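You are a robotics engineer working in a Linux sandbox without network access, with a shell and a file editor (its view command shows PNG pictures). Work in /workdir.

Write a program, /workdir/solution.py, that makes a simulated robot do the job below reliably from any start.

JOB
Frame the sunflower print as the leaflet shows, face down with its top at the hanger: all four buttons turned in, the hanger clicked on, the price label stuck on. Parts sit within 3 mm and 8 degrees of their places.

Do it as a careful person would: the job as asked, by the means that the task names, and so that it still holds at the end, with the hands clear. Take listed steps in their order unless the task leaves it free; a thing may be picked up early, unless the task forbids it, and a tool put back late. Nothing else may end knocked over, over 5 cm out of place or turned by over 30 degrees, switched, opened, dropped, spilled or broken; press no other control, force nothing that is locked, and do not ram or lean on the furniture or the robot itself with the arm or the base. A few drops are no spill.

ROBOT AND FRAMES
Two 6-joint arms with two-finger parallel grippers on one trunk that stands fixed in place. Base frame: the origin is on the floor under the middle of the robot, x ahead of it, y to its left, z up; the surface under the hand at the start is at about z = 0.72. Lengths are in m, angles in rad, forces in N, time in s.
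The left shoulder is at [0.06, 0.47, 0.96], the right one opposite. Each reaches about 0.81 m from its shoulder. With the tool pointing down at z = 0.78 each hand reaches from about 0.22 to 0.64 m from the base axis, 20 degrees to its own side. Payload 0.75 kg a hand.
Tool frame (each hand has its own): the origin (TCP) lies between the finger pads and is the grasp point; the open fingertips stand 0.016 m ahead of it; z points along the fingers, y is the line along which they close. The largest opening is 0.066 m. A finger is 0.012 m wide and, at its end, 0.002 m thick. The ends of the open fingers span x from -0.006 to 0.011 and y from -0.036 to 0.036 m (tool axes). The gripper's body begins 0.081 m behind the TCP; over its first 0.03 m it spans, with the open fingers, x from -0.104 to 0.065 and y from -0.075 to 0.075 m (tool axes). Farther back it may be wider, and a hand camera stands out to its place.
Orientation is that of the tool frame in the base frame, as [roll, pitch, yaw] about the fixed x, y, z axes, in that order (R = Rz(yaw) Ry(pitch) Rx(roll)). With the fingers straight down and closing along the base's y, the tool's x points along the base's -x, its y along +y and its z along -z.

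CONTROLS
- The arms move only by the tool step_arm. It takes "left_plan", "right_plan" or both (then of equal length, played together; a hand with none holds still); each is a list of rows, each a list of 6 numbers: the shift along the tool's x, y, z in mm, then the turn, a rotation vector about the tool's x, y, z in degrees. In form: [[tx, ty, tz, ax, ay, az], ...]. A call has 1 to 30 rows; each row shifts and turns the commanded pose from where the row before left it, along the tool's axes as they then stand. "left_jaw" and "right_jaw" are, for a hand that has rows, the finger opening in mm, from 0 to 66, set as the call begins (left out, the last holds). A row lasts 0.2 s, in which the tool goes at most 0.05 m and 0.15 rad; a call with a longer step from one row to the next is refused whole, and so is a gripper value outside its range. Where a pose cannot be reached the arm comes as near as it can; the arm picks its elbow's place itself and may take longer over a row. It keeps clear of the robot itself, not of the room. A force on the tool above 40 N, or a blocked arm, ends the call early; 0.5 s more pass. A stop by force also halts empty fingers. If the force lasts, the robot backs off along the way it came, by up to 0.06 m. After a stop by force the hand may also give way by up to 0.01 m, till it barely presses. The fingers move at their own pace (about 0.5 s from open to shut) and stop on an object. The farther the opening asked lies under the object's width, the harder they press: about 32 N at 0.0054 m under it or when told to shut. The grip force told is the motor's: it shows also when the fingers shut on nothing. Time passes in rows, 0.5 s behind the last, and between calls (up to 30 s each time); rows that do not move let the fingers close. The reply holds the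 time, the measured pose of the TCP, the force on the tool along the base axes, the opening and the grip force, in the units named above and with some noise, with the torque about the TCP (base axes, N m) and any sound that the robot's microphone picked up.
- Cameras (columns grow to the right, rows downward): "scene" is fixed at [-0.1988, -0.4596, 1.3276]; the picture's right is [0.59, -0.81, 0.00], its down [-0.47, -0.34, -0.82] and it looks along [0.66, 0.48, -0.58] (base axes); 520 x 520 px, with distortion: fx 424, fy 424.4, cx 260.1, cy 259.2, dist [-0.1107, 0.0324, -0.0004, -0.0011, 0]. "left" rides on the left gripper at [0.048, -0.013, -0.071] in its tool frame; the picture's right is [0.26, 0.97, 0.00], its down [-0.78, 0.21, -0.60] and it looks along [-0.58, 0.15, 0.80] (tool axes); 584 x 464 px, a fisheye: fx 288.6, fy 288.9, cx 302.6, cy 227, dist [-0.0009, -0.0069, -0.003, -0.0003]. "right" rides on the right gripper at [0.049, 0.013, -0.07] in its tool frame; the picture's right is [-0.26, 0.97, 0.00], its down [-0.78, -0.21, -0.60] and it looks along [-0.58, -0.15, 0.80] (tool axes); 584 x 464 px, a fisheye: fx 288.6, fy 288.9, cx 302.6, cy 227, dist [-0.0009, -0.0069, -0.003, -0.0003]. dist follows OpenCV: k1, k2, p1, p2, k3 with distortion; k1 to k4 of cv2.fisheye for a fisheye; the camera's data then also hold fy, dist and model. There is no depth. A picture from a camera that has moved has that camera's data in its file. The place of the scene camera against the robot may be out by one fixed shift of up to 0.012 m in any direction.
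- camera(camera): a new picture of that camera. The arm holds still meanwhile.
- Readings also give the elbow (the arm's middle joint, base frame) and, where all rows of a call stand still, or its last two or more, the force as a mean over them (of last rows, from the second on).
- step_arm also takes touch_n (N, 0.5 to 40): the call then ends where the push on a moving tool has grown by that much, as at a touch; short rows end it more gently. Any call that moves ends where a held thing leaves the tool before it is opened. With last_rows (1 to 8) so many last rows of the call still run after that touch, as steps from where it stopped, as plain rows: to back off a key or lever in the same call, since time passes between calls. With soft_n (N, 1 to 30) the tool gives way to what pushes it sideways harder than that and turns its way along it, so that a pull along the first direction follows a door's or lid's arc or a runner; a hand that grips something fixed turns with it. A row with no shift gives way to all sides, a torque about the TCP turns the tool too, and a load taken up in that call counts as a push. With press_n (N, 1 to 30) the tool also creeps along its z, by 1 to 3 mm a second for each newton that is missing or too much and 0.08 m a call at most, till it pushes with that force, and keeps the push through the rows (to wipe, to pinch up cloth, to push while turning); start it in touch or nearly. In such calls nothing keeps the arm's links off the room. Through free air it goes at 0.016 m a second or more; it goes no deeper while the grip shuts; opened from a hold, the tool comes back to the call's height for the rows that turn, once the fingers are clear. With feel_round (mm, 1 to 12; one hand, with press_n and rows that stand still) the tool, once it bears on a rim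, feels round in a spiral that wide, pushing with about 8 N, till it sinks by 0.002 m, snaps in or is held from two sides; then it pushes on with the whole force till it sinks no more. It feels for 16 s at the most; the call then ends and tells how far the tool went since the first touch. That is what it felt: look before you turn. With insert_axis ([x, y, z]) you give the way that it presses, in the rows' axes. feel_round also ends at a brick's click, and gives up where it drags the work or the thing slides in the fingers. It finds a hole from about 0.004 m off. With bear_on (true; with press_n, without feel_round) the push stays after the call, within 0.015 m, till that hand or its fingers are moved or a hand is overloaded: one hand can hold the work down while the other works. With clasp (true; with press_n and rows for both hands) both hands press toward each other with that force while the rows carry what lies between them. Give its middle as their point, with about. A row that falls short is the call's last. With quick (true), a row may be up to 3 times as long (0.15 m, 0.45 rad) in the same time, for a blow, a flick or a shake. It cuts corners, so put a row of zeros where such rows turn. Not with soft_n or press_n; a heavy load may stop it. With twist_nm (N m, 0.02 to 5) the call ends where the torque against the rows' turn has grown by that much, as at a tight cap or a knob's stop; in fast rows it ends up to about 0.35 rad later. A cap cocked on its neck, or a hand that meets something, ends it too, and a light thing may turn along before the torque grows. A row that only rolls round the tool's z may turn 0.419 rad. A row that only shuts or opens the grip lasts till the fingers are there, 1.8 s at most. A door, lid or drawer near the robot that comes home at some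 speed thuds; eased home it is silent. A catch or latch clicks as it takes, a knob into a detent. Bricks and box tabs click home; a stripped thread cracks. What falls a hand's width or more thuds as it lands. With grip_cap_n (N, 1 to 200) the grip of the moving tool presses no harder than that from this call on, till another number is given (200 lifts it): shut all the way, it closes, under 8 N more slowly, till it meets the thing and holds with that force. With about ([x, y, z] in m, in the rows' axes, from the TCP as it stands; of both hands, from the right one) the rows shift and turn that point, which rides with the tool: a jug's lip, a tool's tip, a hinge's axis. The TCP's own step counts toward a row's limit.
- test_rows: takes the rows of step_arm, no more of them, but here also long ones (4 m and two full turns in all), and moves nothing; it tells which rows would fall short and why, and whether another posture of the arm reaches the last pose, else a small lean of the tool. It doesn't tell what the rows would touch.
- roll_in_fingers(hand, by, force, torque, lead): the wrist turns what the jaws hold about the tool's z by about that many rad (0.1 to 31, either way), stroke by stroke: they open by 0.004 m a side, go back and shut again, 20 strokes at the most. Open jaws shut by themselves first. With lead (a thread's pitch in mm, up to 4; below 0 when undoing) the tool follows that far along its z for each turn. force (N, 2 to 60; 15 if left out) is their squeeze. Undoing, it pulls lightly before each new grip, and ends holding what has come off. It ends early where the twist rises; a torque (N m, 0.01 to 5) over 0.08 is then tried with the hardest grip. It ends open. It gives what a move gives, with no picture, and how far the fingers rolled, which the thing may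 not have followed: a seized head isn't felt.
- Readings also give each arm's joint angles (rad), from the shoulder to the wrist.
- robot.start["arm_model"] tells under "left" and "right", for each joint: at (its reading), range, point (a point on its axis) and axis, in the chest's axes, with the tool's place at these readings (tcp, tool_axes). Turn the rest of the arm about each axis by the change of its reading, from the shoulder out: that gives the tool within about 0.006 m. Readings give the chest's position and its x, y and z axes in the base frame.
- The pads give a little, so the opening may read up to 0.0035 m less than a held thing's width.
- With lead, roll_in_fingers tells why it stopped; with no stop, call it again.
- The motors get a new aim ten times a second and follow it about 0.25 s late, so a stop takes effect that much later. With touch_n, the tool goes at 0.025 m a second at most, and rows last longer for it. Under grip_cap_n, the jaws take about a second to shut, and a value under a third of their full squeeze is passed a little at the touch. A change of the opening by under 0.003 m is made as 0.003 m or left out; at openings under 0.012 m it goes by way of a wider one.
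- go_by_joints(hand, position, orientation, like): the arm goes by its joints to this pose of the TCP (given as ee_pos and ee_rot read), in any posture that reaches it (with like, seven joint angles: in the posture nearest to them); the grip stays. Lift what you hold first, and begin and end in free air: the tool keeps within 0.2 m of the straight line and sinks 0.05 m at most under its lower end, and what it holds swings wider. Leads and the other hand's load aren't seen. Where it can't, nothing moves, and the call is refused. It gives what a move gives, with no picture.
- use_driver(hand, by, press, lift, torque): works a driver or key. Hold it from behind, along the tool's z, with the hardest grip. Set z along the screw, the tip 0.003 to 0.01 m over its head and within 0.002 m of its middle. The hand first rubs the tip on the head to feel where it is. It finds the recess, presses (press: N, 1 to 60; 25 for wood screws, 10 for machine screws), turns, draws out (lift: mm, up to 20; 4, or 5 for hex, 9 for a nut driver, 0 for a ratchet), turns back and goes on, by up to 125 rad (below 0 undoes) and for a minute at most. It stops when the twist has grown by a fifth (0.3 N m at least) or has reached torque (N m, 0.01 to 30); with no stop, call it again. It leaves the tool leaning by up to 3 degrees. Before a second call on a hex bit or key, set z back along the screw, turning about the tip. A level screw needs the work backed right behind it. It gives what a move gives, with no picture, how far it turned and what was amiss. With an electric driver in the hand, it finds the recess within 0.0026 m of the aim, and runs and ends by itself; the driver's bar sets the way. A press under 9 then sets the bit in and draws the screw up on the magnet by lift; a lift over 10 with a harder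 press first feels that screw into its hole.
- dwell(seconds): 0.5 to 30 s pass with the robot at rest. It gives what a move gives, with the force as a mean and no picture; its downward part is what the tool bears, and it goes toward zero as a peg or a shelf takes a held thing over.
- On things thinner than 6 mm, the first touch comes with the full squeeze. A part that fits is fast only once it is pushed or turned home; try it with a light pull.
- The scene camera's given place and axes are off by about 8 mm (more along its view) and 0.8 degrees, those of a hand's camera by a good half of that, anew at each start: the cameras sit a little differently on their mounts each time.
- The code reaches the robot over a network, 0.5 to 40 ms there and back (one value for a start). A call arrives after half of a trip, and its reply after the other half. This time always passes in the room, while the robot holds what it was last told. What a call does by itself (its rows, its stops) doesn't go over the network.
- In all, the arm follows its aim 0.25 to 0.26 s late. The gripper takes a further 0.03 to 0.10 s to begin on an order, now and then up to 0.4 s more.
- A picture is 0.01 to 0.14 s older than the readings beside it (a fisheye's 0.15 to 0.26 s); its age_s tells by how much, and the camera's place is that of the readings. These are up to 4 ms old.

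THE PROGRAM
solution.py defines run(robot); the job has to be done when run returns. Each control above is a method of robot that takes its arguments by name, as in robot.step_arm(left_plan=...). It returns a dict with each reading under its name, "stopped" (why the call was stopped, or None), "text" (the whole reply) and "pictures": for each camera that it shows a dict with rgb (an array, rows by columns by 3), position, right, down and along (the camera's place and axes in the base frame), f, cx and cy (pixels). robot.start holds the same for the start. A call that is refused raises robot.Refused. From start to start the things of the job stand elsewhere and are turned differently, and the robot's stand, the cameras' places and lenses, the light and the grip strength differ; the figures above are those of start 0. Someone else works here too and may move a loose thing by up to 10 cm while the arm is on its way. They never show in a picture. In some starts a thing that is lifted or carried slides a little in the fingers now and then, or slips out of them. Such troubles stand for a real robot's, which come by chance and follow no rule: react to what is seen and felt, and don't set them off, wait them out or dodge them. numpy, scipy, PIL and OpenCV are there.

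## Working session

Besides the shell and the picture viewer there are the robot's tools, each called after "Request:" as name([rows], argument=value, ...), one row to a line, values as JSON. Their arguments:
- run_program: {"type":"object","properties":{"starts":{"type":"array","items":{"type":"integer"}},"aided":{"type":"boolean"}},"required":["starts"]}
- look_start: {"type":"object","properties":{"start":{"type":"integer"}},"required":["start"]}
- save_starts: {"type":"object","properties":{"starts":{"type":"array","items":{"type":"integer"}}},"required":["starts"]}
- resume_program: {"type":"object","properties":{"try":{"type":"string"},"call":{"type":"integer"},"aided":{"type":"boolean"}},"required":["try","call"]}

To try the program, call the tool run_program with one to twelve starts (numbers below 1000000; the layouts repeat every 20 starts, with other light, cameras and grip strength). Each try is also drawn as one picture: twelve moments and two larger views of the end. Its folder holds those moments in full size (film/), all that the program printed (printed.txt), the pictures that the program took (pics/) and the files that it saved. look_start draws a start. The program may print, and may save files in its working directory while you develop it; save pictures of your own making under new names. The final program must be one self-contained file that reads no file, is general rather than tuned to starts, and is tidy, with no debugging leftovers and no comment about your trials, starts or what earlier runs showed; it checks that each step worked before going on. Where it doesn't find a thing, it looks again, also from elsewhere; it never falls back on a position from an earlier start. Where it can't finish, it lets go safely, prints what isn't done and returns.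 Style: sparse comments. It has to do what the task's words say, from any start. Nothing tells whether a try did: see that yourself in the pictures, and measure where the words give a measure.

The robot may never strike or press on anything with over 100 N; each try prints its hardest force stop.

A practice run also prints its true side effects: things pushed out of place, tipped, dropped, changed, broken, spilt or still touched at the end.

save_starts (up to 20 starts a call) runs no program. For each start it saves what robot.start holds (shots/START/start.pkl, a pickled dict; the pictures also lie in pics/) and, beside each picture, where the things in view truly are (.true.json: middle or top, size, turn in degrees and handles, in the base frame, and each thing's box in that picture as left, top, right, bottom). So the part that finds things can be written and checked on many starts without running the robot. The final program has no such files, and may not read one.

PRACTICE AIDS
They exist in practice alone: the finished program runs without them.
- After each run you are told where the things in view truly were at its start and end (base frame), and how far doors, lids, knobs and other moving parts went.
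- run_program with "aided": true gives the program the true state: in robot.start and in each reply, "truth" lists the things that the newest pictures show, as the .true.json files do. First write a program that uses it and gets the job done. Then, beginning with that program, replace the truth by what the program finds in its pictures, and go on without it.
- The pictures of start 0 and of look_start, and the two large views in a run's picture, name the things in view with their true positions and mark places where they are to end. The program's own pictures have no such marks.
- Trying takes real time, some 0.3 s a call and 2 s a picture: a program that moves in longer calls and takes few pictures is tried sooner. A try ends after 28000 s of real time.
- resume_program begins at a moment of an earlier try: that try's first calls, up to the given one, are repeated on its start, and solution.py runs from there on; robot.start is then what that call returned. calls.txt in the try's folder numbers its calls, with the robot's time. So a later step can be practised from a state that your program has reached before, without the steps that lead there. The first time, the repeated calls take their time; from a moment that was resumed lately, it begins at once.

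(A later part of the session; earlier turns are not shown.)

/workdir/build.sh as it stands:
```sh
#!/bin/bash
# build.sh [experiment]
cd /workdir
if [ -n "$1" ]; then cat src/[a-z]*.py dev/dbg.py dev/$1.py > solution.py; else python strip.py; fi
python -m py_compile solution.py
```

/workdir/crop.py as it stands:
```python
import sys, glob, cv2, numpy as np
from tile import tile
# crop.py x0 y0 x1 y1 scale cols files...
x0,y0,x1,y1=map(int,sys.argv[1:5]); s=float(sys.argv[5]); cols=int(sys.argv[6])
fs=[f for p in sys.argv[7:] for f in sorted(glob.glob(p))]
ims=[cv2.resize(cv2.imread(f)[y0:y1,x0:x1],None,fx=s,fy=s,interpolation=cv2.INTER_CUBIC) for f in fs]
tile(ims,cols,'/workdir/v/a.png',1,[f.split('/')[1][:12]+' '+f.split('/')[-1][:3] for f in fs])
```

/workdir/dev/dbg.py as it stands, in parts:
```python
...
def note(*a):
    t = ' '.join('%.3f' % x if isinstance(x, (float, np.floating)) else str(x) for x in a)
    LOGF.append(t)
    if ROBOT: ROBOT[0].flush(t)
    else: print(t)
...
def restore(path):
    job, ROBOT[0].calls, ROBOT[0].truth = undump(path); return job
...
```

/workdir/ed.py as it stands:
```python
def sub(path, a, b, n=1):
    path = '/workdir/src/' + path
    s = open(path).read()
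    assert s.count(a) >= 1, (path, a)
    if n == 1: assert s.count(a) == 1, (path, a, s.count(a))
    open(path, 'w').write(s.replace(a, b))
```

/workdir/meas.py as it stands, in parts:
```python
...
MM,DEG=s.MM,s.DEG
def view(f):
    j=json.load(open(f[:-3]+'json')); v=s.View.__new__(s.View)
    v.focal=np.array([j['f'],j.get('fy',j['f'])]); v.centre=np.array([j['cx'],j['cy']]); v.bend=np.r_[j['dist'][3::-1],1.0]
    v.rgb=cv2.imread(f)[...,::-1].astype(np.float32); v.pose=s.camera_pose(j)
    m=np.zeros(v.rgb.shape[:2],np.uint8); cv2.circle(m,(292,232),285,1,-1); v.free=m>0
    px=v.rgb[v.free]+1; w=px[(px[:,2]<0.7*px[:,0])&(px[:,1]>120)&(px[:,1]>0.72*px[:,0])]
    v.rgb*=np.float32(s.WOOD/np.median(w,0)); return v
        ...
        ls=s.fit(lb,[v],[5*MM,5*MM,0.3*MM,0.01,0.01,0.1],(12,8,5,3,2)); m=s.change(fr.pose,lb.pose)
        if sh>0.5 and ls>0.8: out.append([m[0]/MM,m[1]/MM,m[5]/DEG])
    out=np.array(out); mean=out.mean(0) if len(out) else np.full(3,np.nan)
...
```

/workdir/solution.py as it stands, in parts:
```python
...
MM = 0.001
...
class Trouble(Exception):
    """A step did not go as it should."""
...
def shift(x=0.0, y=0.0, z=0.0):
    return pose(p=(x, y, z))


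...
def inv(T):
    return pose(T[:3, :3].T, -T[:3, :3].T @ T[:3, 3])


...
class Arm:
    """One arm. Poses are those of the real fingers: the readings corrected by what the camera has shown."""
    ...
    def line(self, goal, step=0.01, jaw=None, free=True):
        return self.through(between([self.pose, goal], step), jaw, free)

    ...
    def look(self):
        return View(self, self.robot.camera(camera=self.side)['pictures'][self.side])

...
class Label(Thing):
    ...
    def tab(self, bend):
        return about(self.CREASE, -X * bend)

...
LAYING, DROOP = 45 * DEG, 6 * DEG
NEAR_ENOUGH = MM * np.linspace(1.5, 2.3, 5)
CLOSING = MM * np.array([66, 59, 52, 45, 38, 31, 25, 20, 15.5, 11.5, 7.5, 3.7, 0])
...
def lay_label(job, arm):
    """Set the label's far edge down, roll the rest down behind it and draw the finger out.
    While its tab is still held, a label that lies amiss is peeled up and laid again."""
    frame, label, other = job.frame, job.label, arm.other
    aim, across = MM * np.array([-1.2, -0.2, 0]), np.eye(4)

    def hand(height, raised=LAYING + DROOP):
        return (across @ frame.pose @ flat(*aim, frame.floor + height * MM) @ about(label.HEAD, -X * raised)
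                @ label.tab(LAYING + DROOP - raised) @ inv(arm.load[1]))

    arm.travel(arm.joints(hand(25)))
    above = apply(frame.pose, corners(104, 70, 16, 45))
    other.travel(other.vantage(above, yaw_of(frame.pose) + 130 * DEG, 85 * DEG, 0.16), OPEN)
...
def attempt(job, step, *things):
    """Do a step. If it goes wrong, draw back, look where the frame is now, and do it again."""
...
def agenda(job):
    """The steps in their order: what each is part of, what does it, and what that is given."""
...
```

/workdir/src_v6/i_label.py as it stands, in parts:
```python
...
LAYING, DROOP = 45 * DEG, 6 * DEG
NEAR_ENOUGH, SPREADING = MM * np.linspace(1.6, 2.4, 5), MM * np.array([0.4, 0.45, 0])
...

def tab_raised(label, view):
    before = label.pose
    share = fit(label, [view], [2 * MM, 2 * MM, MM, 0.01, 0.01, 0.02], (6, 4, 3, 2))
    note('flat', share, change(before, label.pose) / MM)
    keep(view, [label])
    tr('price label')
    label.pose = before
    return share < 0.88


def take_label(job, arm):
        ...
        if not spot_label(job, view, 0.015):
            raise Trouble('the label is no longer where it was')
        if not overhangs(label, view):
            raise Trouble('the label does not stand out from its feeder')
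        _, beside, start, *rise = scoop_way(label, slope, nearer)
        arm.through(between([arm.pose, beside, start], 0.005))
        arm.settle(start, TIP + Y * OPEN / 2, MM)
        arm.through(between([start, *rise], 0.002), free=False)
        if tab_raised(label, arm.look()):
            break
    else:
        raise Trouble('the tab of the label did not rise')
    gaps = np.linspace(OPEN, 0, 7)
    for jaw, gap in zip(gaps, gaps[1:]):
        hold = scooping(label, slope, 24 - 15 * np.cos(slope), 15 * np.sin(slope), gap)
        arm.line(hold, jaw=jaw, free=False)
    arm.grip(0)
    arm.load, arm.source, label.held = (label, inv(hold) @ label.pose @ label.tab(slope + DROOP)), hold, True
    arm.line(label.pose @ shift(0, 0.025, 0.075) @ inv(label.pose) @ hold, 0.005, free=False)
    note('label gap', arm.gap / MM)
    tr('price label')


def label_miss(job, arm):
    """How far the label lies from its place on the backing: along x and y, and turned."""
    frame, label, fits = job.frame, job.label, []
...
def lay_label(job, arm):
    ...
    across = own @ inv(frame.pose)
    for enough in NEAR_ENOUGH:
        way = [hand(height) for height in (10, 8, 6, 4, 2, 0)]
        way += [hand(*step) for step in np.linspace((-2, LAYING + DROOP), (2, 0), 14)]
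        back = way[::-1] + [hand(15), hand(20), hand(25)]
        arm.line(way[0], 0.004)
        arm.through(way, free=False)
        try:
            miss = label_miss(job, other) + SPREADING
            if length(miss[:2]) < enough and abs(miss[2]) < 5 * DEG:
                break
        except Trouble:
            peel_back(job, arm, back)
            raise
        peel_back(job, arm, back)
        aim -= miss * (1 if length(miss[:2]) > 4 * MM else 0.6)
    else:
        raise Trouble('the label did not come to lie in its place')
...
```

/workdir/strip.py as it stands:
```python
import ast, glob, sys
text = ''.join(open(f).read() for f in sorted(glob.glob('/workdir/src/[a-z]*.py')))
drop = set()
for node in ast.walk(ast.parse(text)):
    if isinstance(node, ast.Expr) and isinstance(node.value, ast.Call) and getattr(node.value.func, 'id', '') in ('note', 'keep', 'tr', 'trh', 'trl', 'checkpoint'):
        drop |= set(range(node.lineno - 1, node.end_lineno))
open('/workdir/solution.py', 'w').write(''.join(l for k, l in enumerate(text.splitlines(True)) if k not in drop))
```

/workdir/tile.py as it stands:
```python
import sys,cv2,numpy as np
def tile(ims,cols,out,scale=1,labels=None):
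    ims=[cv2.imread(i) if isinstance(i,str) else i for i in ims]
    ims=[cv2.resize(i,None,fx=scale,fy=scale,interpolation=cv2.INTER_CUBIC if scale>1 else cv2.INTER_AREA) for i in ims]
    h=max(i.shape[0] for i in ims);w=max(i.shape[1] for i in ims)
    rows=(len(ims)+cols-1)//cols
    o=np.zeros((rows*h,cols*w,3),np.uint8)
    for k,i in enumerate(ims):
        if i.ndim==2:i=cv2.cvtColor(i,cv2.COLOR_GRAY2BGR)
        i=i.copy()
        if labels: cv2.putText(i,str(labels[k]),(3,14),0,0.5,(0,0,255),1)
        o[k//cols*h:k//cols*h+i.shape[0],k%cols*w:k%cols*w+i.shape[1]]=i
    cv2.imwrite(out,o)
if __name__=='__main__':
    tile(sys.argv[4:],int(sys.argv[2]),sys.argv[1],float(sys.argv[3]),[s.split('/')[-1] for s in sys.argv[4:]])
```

View /workdir/v/a.png

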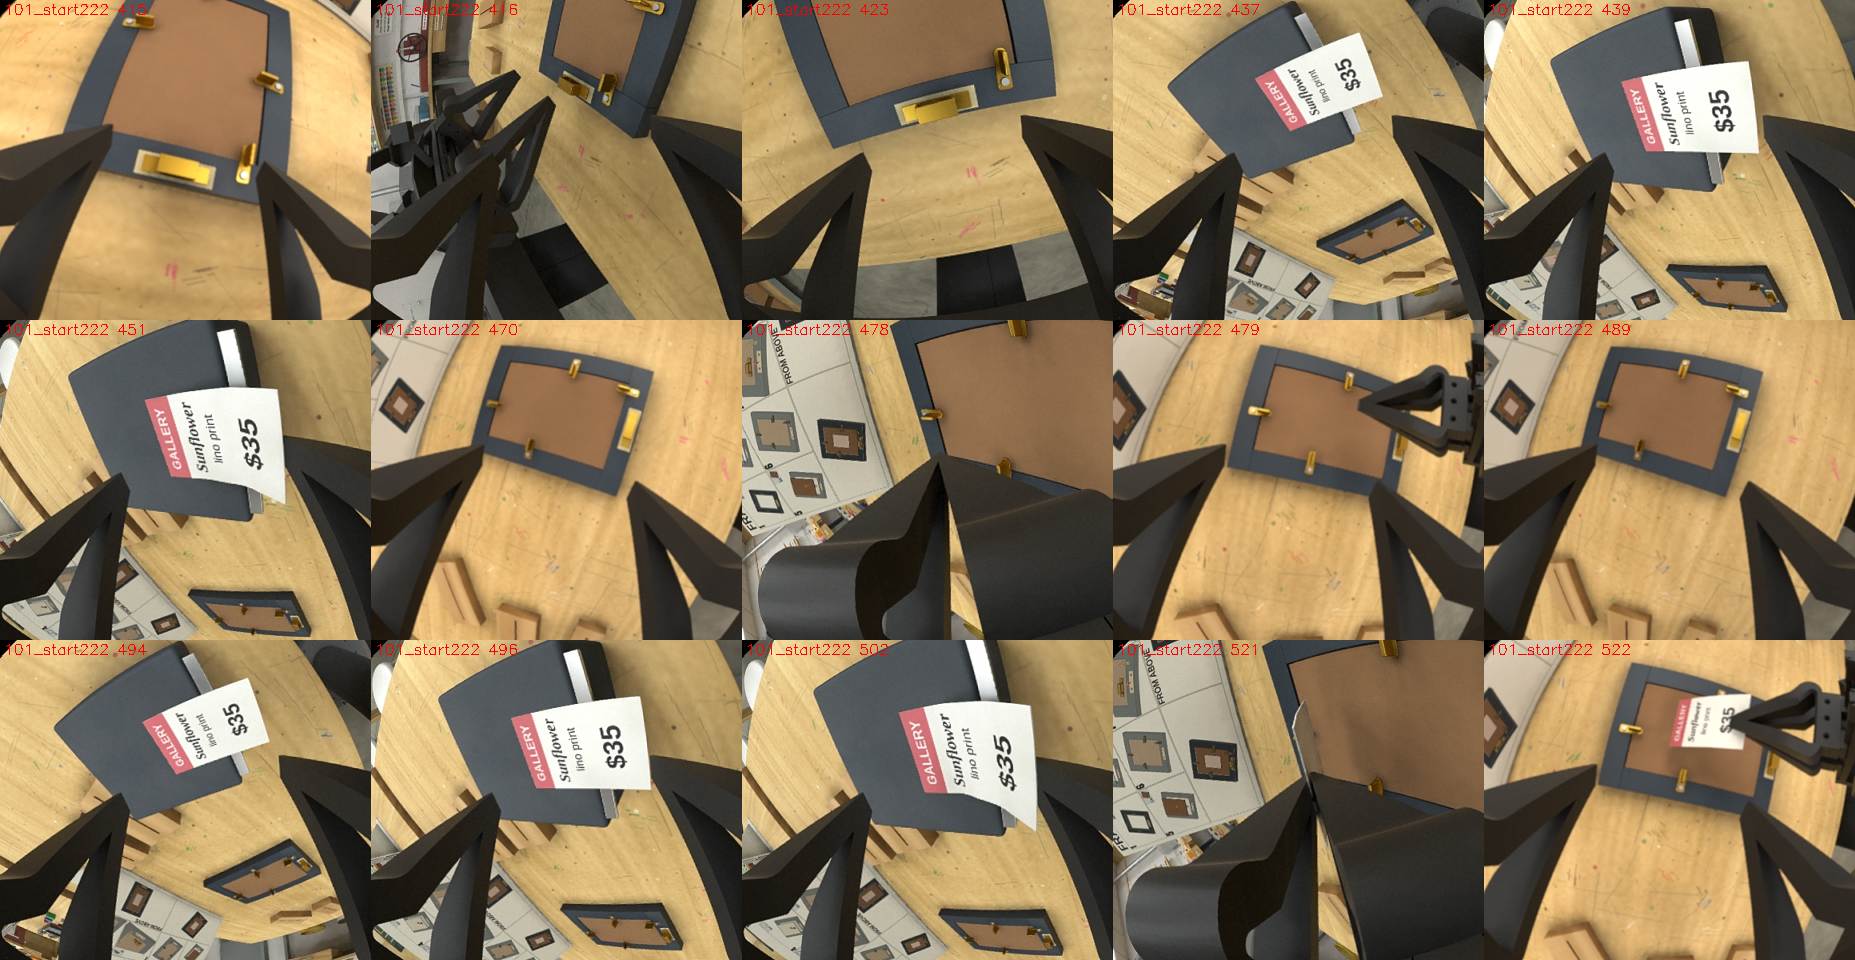

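```bash
cd /workdir && ls runs/101_start230/pics/*.png | sed -n 18,32p | xargs -n1 basename | tr '\n' ' '; rm -f v/a.png; python crop.py 60 0 524 400 0.7 5 $(ls runs/101_start230/pics/*.png | sed -n 22,31p); sed -e 's/\[-3:\]:/[-6:]:/' -e "s/if sh>0.5 and ls>0.8: out.append/if 1: out.append/" -e "s/^    print(d\[-3:\].*/    print(d[-3:],out[1:,:2].round(1).tolist()); ALL.append(out[:,:2])/" -e "s/^def view/ALL=[]\ndef view/" meas.py > meas2.py; cat >> meas2.py <<'EOF'
A=np.array(ALL); fin=A[:,3:].mean(1)
for k,n in ((1,'held'),(2,'released')): print(n,'mean',A[:,k].mean(0).round(2),'final-',(fin-A[:,k]).mean(0).round(2),(fin-A[:,k]).std(0).round(2))
EOF
python meas2.py '10[01]'
```

```text
048_right.png 051_right.png 056_right.png 066_right.png 072_left.png 089_left.png 094_left.png 108_left.png 109_right.png 113_left.png 114_right.png 118_left.png 119_right.png 122_left.png 123_right.png 212 [[-0.2, 0.3], [-0.4, 0.3], [-0.5, 0.9], [-0.6, 1.0], [-0.8, 1.0]]
213 [[-0.6, -0.2], [-0.6, -0.2], [-0.5, 0.2], [-0.8, 0.4], [-0.9, 0.3]]
214 [[-0.3, -0.8], [-0.7, -0.7], [-0.9, 0.5], [-0.7, 0.8], [-0.9, 0.7]]
215 [[-0.6, -1.0], [-0.5, -1.0], [-0.8, -0.2], [-1.0, -0.0], [-1.1, -0.1]]
216 [[0.7, 0.6], [1.2, 0.6], [1.5, 1.3], [1.4, 1.7], [1.3, 1.7]]
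217 [[0.8, -1.1], [0.7, -1.1], [1.5, -0.1], [1.2, 0.3], [1.0, 0.3]]
218 [[-1.0, -1.5], [-0.1, -1.6], [-0.3, -1.9], [-0.0, -1.5], [-0.2, -1.4]]
219 [[-0.4, -0.7], [-0.8, -0.5], [0.1, -0.7], [-0.2, -0.3], [-0.4, -0.4]]
220 [[-0.6, 0.2], [-1.1, 0.3], [-1.6, 0.9], [-1.9, 1.3], [-2.2, 1.3]]
221 [[0.8, 0.4], [0.7, 0.3], [-7.4, -1.8], [1.0, 1.4], [0.7, 1.2]]
222 [[-0.6, -1.1], [0.4, -0.9], [0.3, -0.1], [0.5, 0.2], [0.4, 0.1]]
223 [[0.9, 0.8], [0.9, 0.8], [1.8, 1.7], [1.3, 2.2], [1.1, 2.1]]
224 [[-0.0, 0.4], [0.7, 0.5], [0.5, 1.5], [0.1, 2.2], [-0.2, 2.0]]
225 [[1.0, 0.1], [1.8, -0.1], [1.7, -0.1], [1.8, 0.2], [1.6, 0.4]]
226 [[0.1, -0.3], [-0.3, -0.2], [-0.0, 0.0], [-0.0, 0.2], [-0.2, 0.2]]
227 [[-1.3, -1.4], [-1.7, -1.3], [-0.9, -0.9], [-1.2, -0.7], [-1.4, -0.7]]
228 [[0.8, 0.8], [1.7, 0.6], [1.2, 1.6], [0.8, 2.2], [0.4, 1.9]]
229 [[-1.0, -0.1], [-1.7, 0.1], [-0.5, 0.8], [-0.5, 1.0], [-0.6, 0.8]]
230 [[-0.8, 0.4], [-1.6, -0.6], [-1.6, -0.2], [-1.5, 0.3], [-1.6, 0.2]]
231 [[-0.0, -1.0], [0.5, -1.0], [0.9, -1.1], [1.1, -0.7], [0.7, -0.8]]
held mean [-0.12 -0.26] final- [-0.02  0.68] [0.85 0.53]
released mean [-0.04 -0.28] final- [-0.1  0.7] [0.76 0.46]
```

View /workdir/v/a.png

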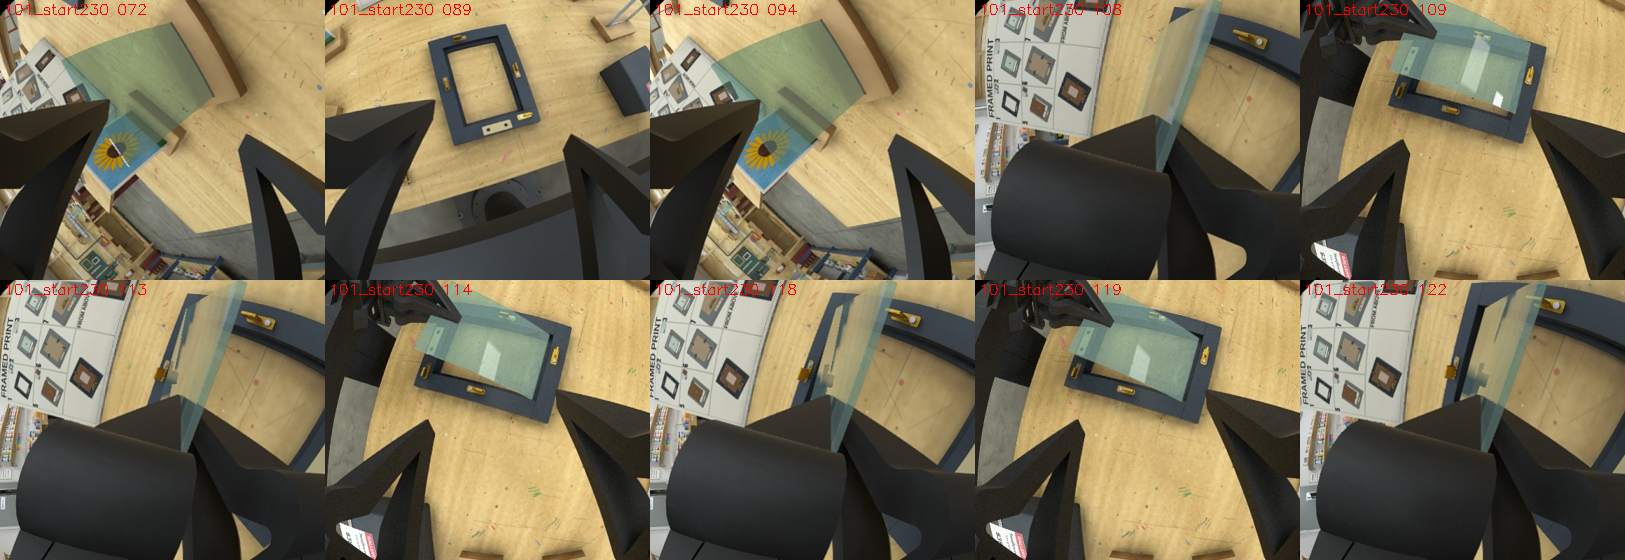

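```bash
cd /workdir && python - <<'EOF'
from ed import sub
sub('i_label.py', "NEAR_ENOUGH = MM * np.linspace(1.5, 2.3, 5)", "NEAR_ENOUGH, SPREADING = MM * np.linspace(1.4, 2.2, 5), 0.6 * MM * Y")
sub('i_label.py', "miss = label_miss(job, other)\n", "miss = label_miss(job, other) + SPREADING\n")
sub('i_label.py', "MM * np.array([-1.2, -0.2, 0])", "MM * np.array([-1.2, -0.5, 0])")
sub('i_label.py', """def tab_raised(label, view):
""", """def lies_flat(label, view):
""")
sub('i_label.py', "    return share < 0.88\n", "    return share >= 0.88\n")
sub('i_label.py', "        if tab_raised(label, arm.look()):", "        if not lies_flat(label, arm.look()):")
sub('i_label.py', """    arm.load, arm.source, label.held = (label, inv(hold) @ label.pose @ label.tab(slope + DROOP)), hold, True
    arm.line(label.pose @ shift(0, 0.025, 0.075) @ inv(label.pose) @ hold, 0.005, free=False)
""", """    arm.load, arm.source, label.held = (label, inv(hold) @ label.pose @ label.tab(slope + DROOP)), hold, True
    lifted = label.pose @ shift(0, 0.025, 0.075) @ inv(label.pose) @ hold
    if not arm.line(lifted, 0.005, free=False):
        arm.line(lifted, 0.005, free=False)
    if lies_flat(label, arm.look()):
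        arm.load = None
        raise Trouble('the label stayed on its feeder')
""")
EOF
cat > dev/lose.py <<'EOF'
@experiment
def run(robot):
    job = restore('/workdir/runs/%s/step19.pkl' % RUN)
    grip, first = Arm.grip, [True]
    def lose(self, jaw, rows=3):
        if jaw == 0 and first: jaw = 0.014; first.pop()
        return grip(self, jaw, rows)
    Arm.grip = lose
    for _, step, *things in agenda(job)[20:23]:
        attempt(job, step, *things)
    note('END')
EOF
grep "dumped step19" runs/092_start208/notes.txt; ./build.sh lose; echo "RUN = '092_start209'" >> solution.py
```

```text
[433 930s] dumped step19
```

Request:
resume_program(try="092_start209", call=419, aided=true)

```text
start 209: the program ran to its end; ended at 1070 s after 113 calls; force stops 0; side effects: none; picture: runs/102_start209/film.png
truly, at the start (base frame, m): picture frame middle [0.379, -0.011, 0.728], turned -56.0 degrees; glass pane middle [0.441, 0.328, 0.802], turned -109.0 degrees; window mat middle [0.584, -0.29, 0.802], turned -83.0 degrees; sunflower print middle [0.581, 0.412, 0.802], turned -66.0 degrees; backing board middle [0.632, -0.136, 0.802], turned -102.0 degrees; price label middle [0.307, -0.269, 0.795], turned -114.0 degrees; picture hanger middle [0.283, 0.252, 0.725], turned -67.0 degrees; label feeder middle [0.349, -0.288, 0.757], turned -114.0 degrees; top turn button middle [0.337, -0.102, 0.741], turned to 0.0 degrees (shut 0.0, open 90.0); right turn button middle [0.411, -0.062, 0.741], turned to 0.0 degrees (shut 0.0, open 90.0); left turn button middle [0.347, 0.041, 0.741], turned to 0.0 degrees (shut 0.0, open 90.0); bottom turn button middle [0.439, 0.053, 0.741], turned to 0.0 degrees (shut 0.0, open 90.0); sheet holder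 middle [0.583, -0.29, 0.731], turned -83.0 degrees; hanger block middle [0.34, 0.34, 0.729], turned -90.0 degrees; sheet holder middle [0.443, 0.327, 0.731], turned -109.0 degrees; sheet holder middle [0.632, -0.136, 0.731], turned -102.0 degrees
truly, at the end (base frame, m): picture frame middle [0.477, -0.005, 0.728], turned -89.0 degrees; sunflower print middle [0.476, -0.005, 0.731], turned -89.0 degrees; backing board middle [0.476, -0.005, 0.733], turned -89.0 degrees; price label middle [0.476, -0.006, 0.735], turned -89.0 degrees; picture hanger middle [0.385, -0.006, 0.738], turned 91.0 degrees; label feeder middle [0.349, -0.288, 0.757], turned -114.0 degrees; hanger block middle [0.34, 0.34, 0.729], turned -90.0 degrees; sheet holder middle [0.442, 0.327, 0.731], turned -109.0 degrees; sheet holder middle [0.583, 0.413, 0.731], turned -66.0 degrees; sheet holder middle [0.583, -0.29, 0.731], turned -82.0 degrees; top turn button middle [0.401, -0.048, 0.741], turned to 90.0 degrees (shut 0.0, open 90.0); right turn button middle [0.465, -0.056, 0.741], turned to 90.0 degrees (shut 0.0, open 90.0)
truly, parts that move: top turn button turns from 0 (shut) to 90 (open) degrees: 0 at the start, 0 to 90 on the way, 90 at the end; right turn button turns from 0 (shut) to 90 (open) degrees: 0 at the start, 0 to 90 on the way, 90 at the end; left turn button turns from 0 (shut) to 90 (open) degrees: 0 at the start, 0 to 90 on the way, 90 at the end; bottom turn button turns from 0 (shut) to 90 (open) degrees: 0 at the start, 0 to 90 on the way, 90 at the end
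Trying again, since the label stayed on its feeder.
```

```bash
cd /workdir && grep "flat\|TROUBLE\|STOPPED\|label miss\|true in frame\|CRASH\|END\|label gap" runs/102_start209/notes.txt | cut -c1-160
```

```text
[427 879s] flat 0.771 [-0.2064 -0.2545  0.1649  7.7446  0.2807 -4.6262]
[442 898s] flat 0.980 [ 0.1533  0.0755  0.8807  5.065   1.8401 -3.9408]
[442 898s] TROUBLE set_label the label stayed on its feeder 
[459 938s] flat 0.771 [ 0.1976 -0.1721 -0.1896  7.8674 -1.0379 -5.2775]
[474 957s] flat 0.000 [-0.0055  0.      0.0006 -0.0003  0.0014 -0.0031]
[474 957s] label gap 0.000
[478 970s]   true in frame price label [-3.8 11.1 65. ] 0.000 49 [0.758, 0.813] [0.477, -0.005, 0.728] -89.000
[482 978s] label miss 1.000 [ 0.352  -0.6222] -0.069
[482 978s]   true in frame price label [ 0.1  3.  24. ] 0.000 0 [0.735, 0.754] [0.477, -0.005, 0.728] -89.000
[486 984s] label miss 1.000 [ 0.6602 -0.8492] -0.365
[486 984s]   true in frame price label [ 1. -1. 15.] 0.000 0 [0.735, 0.735] [0.477, -0.005, 0.728] -89.000
[531 1063s] label miss 1.000 [ 1.441  -1.2495] -0.034
[531 1063s]   true in frame price label [ 1. -1. 15.] 0.000 0 [0.735, 0.735] [0.477, -0.005, 0.728] -89.000
[532 1070s] END
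```

```bash
cd /workdir && ./build.sh && python lint.py && cp solution.py cand2.py && rm -rf src_v7 && cp -r src src_v7 && grep -n "note(\|keep(\|ROBOT\|checkpoint\|truth\|open(\|pickle" solution.py; grep -n "#" solution.py
```

```text
undefined []
unused arg shade eye
unused arg edges eye
longest 132 1
21:# ---------------------------------------------------------------- geometry
133:# ---------------------------------------------------------------- the arms
474:# ---------------------------------------------------------------- seeing
741:# ---------------------------------------------------------------- the things
1027:# ---------------------------------------------------------------- finding things and moving the frame
1281:# ---------------------------------------------------------------- the four sheets
1564:# ---------------------------------------------------------------- the buttons
1622:# ---------------------------------------------------------------- the hanger
1810:# ---------------------------------------------------------------- the label
1999:# ---------------------------------------------------------------- the whole job
```

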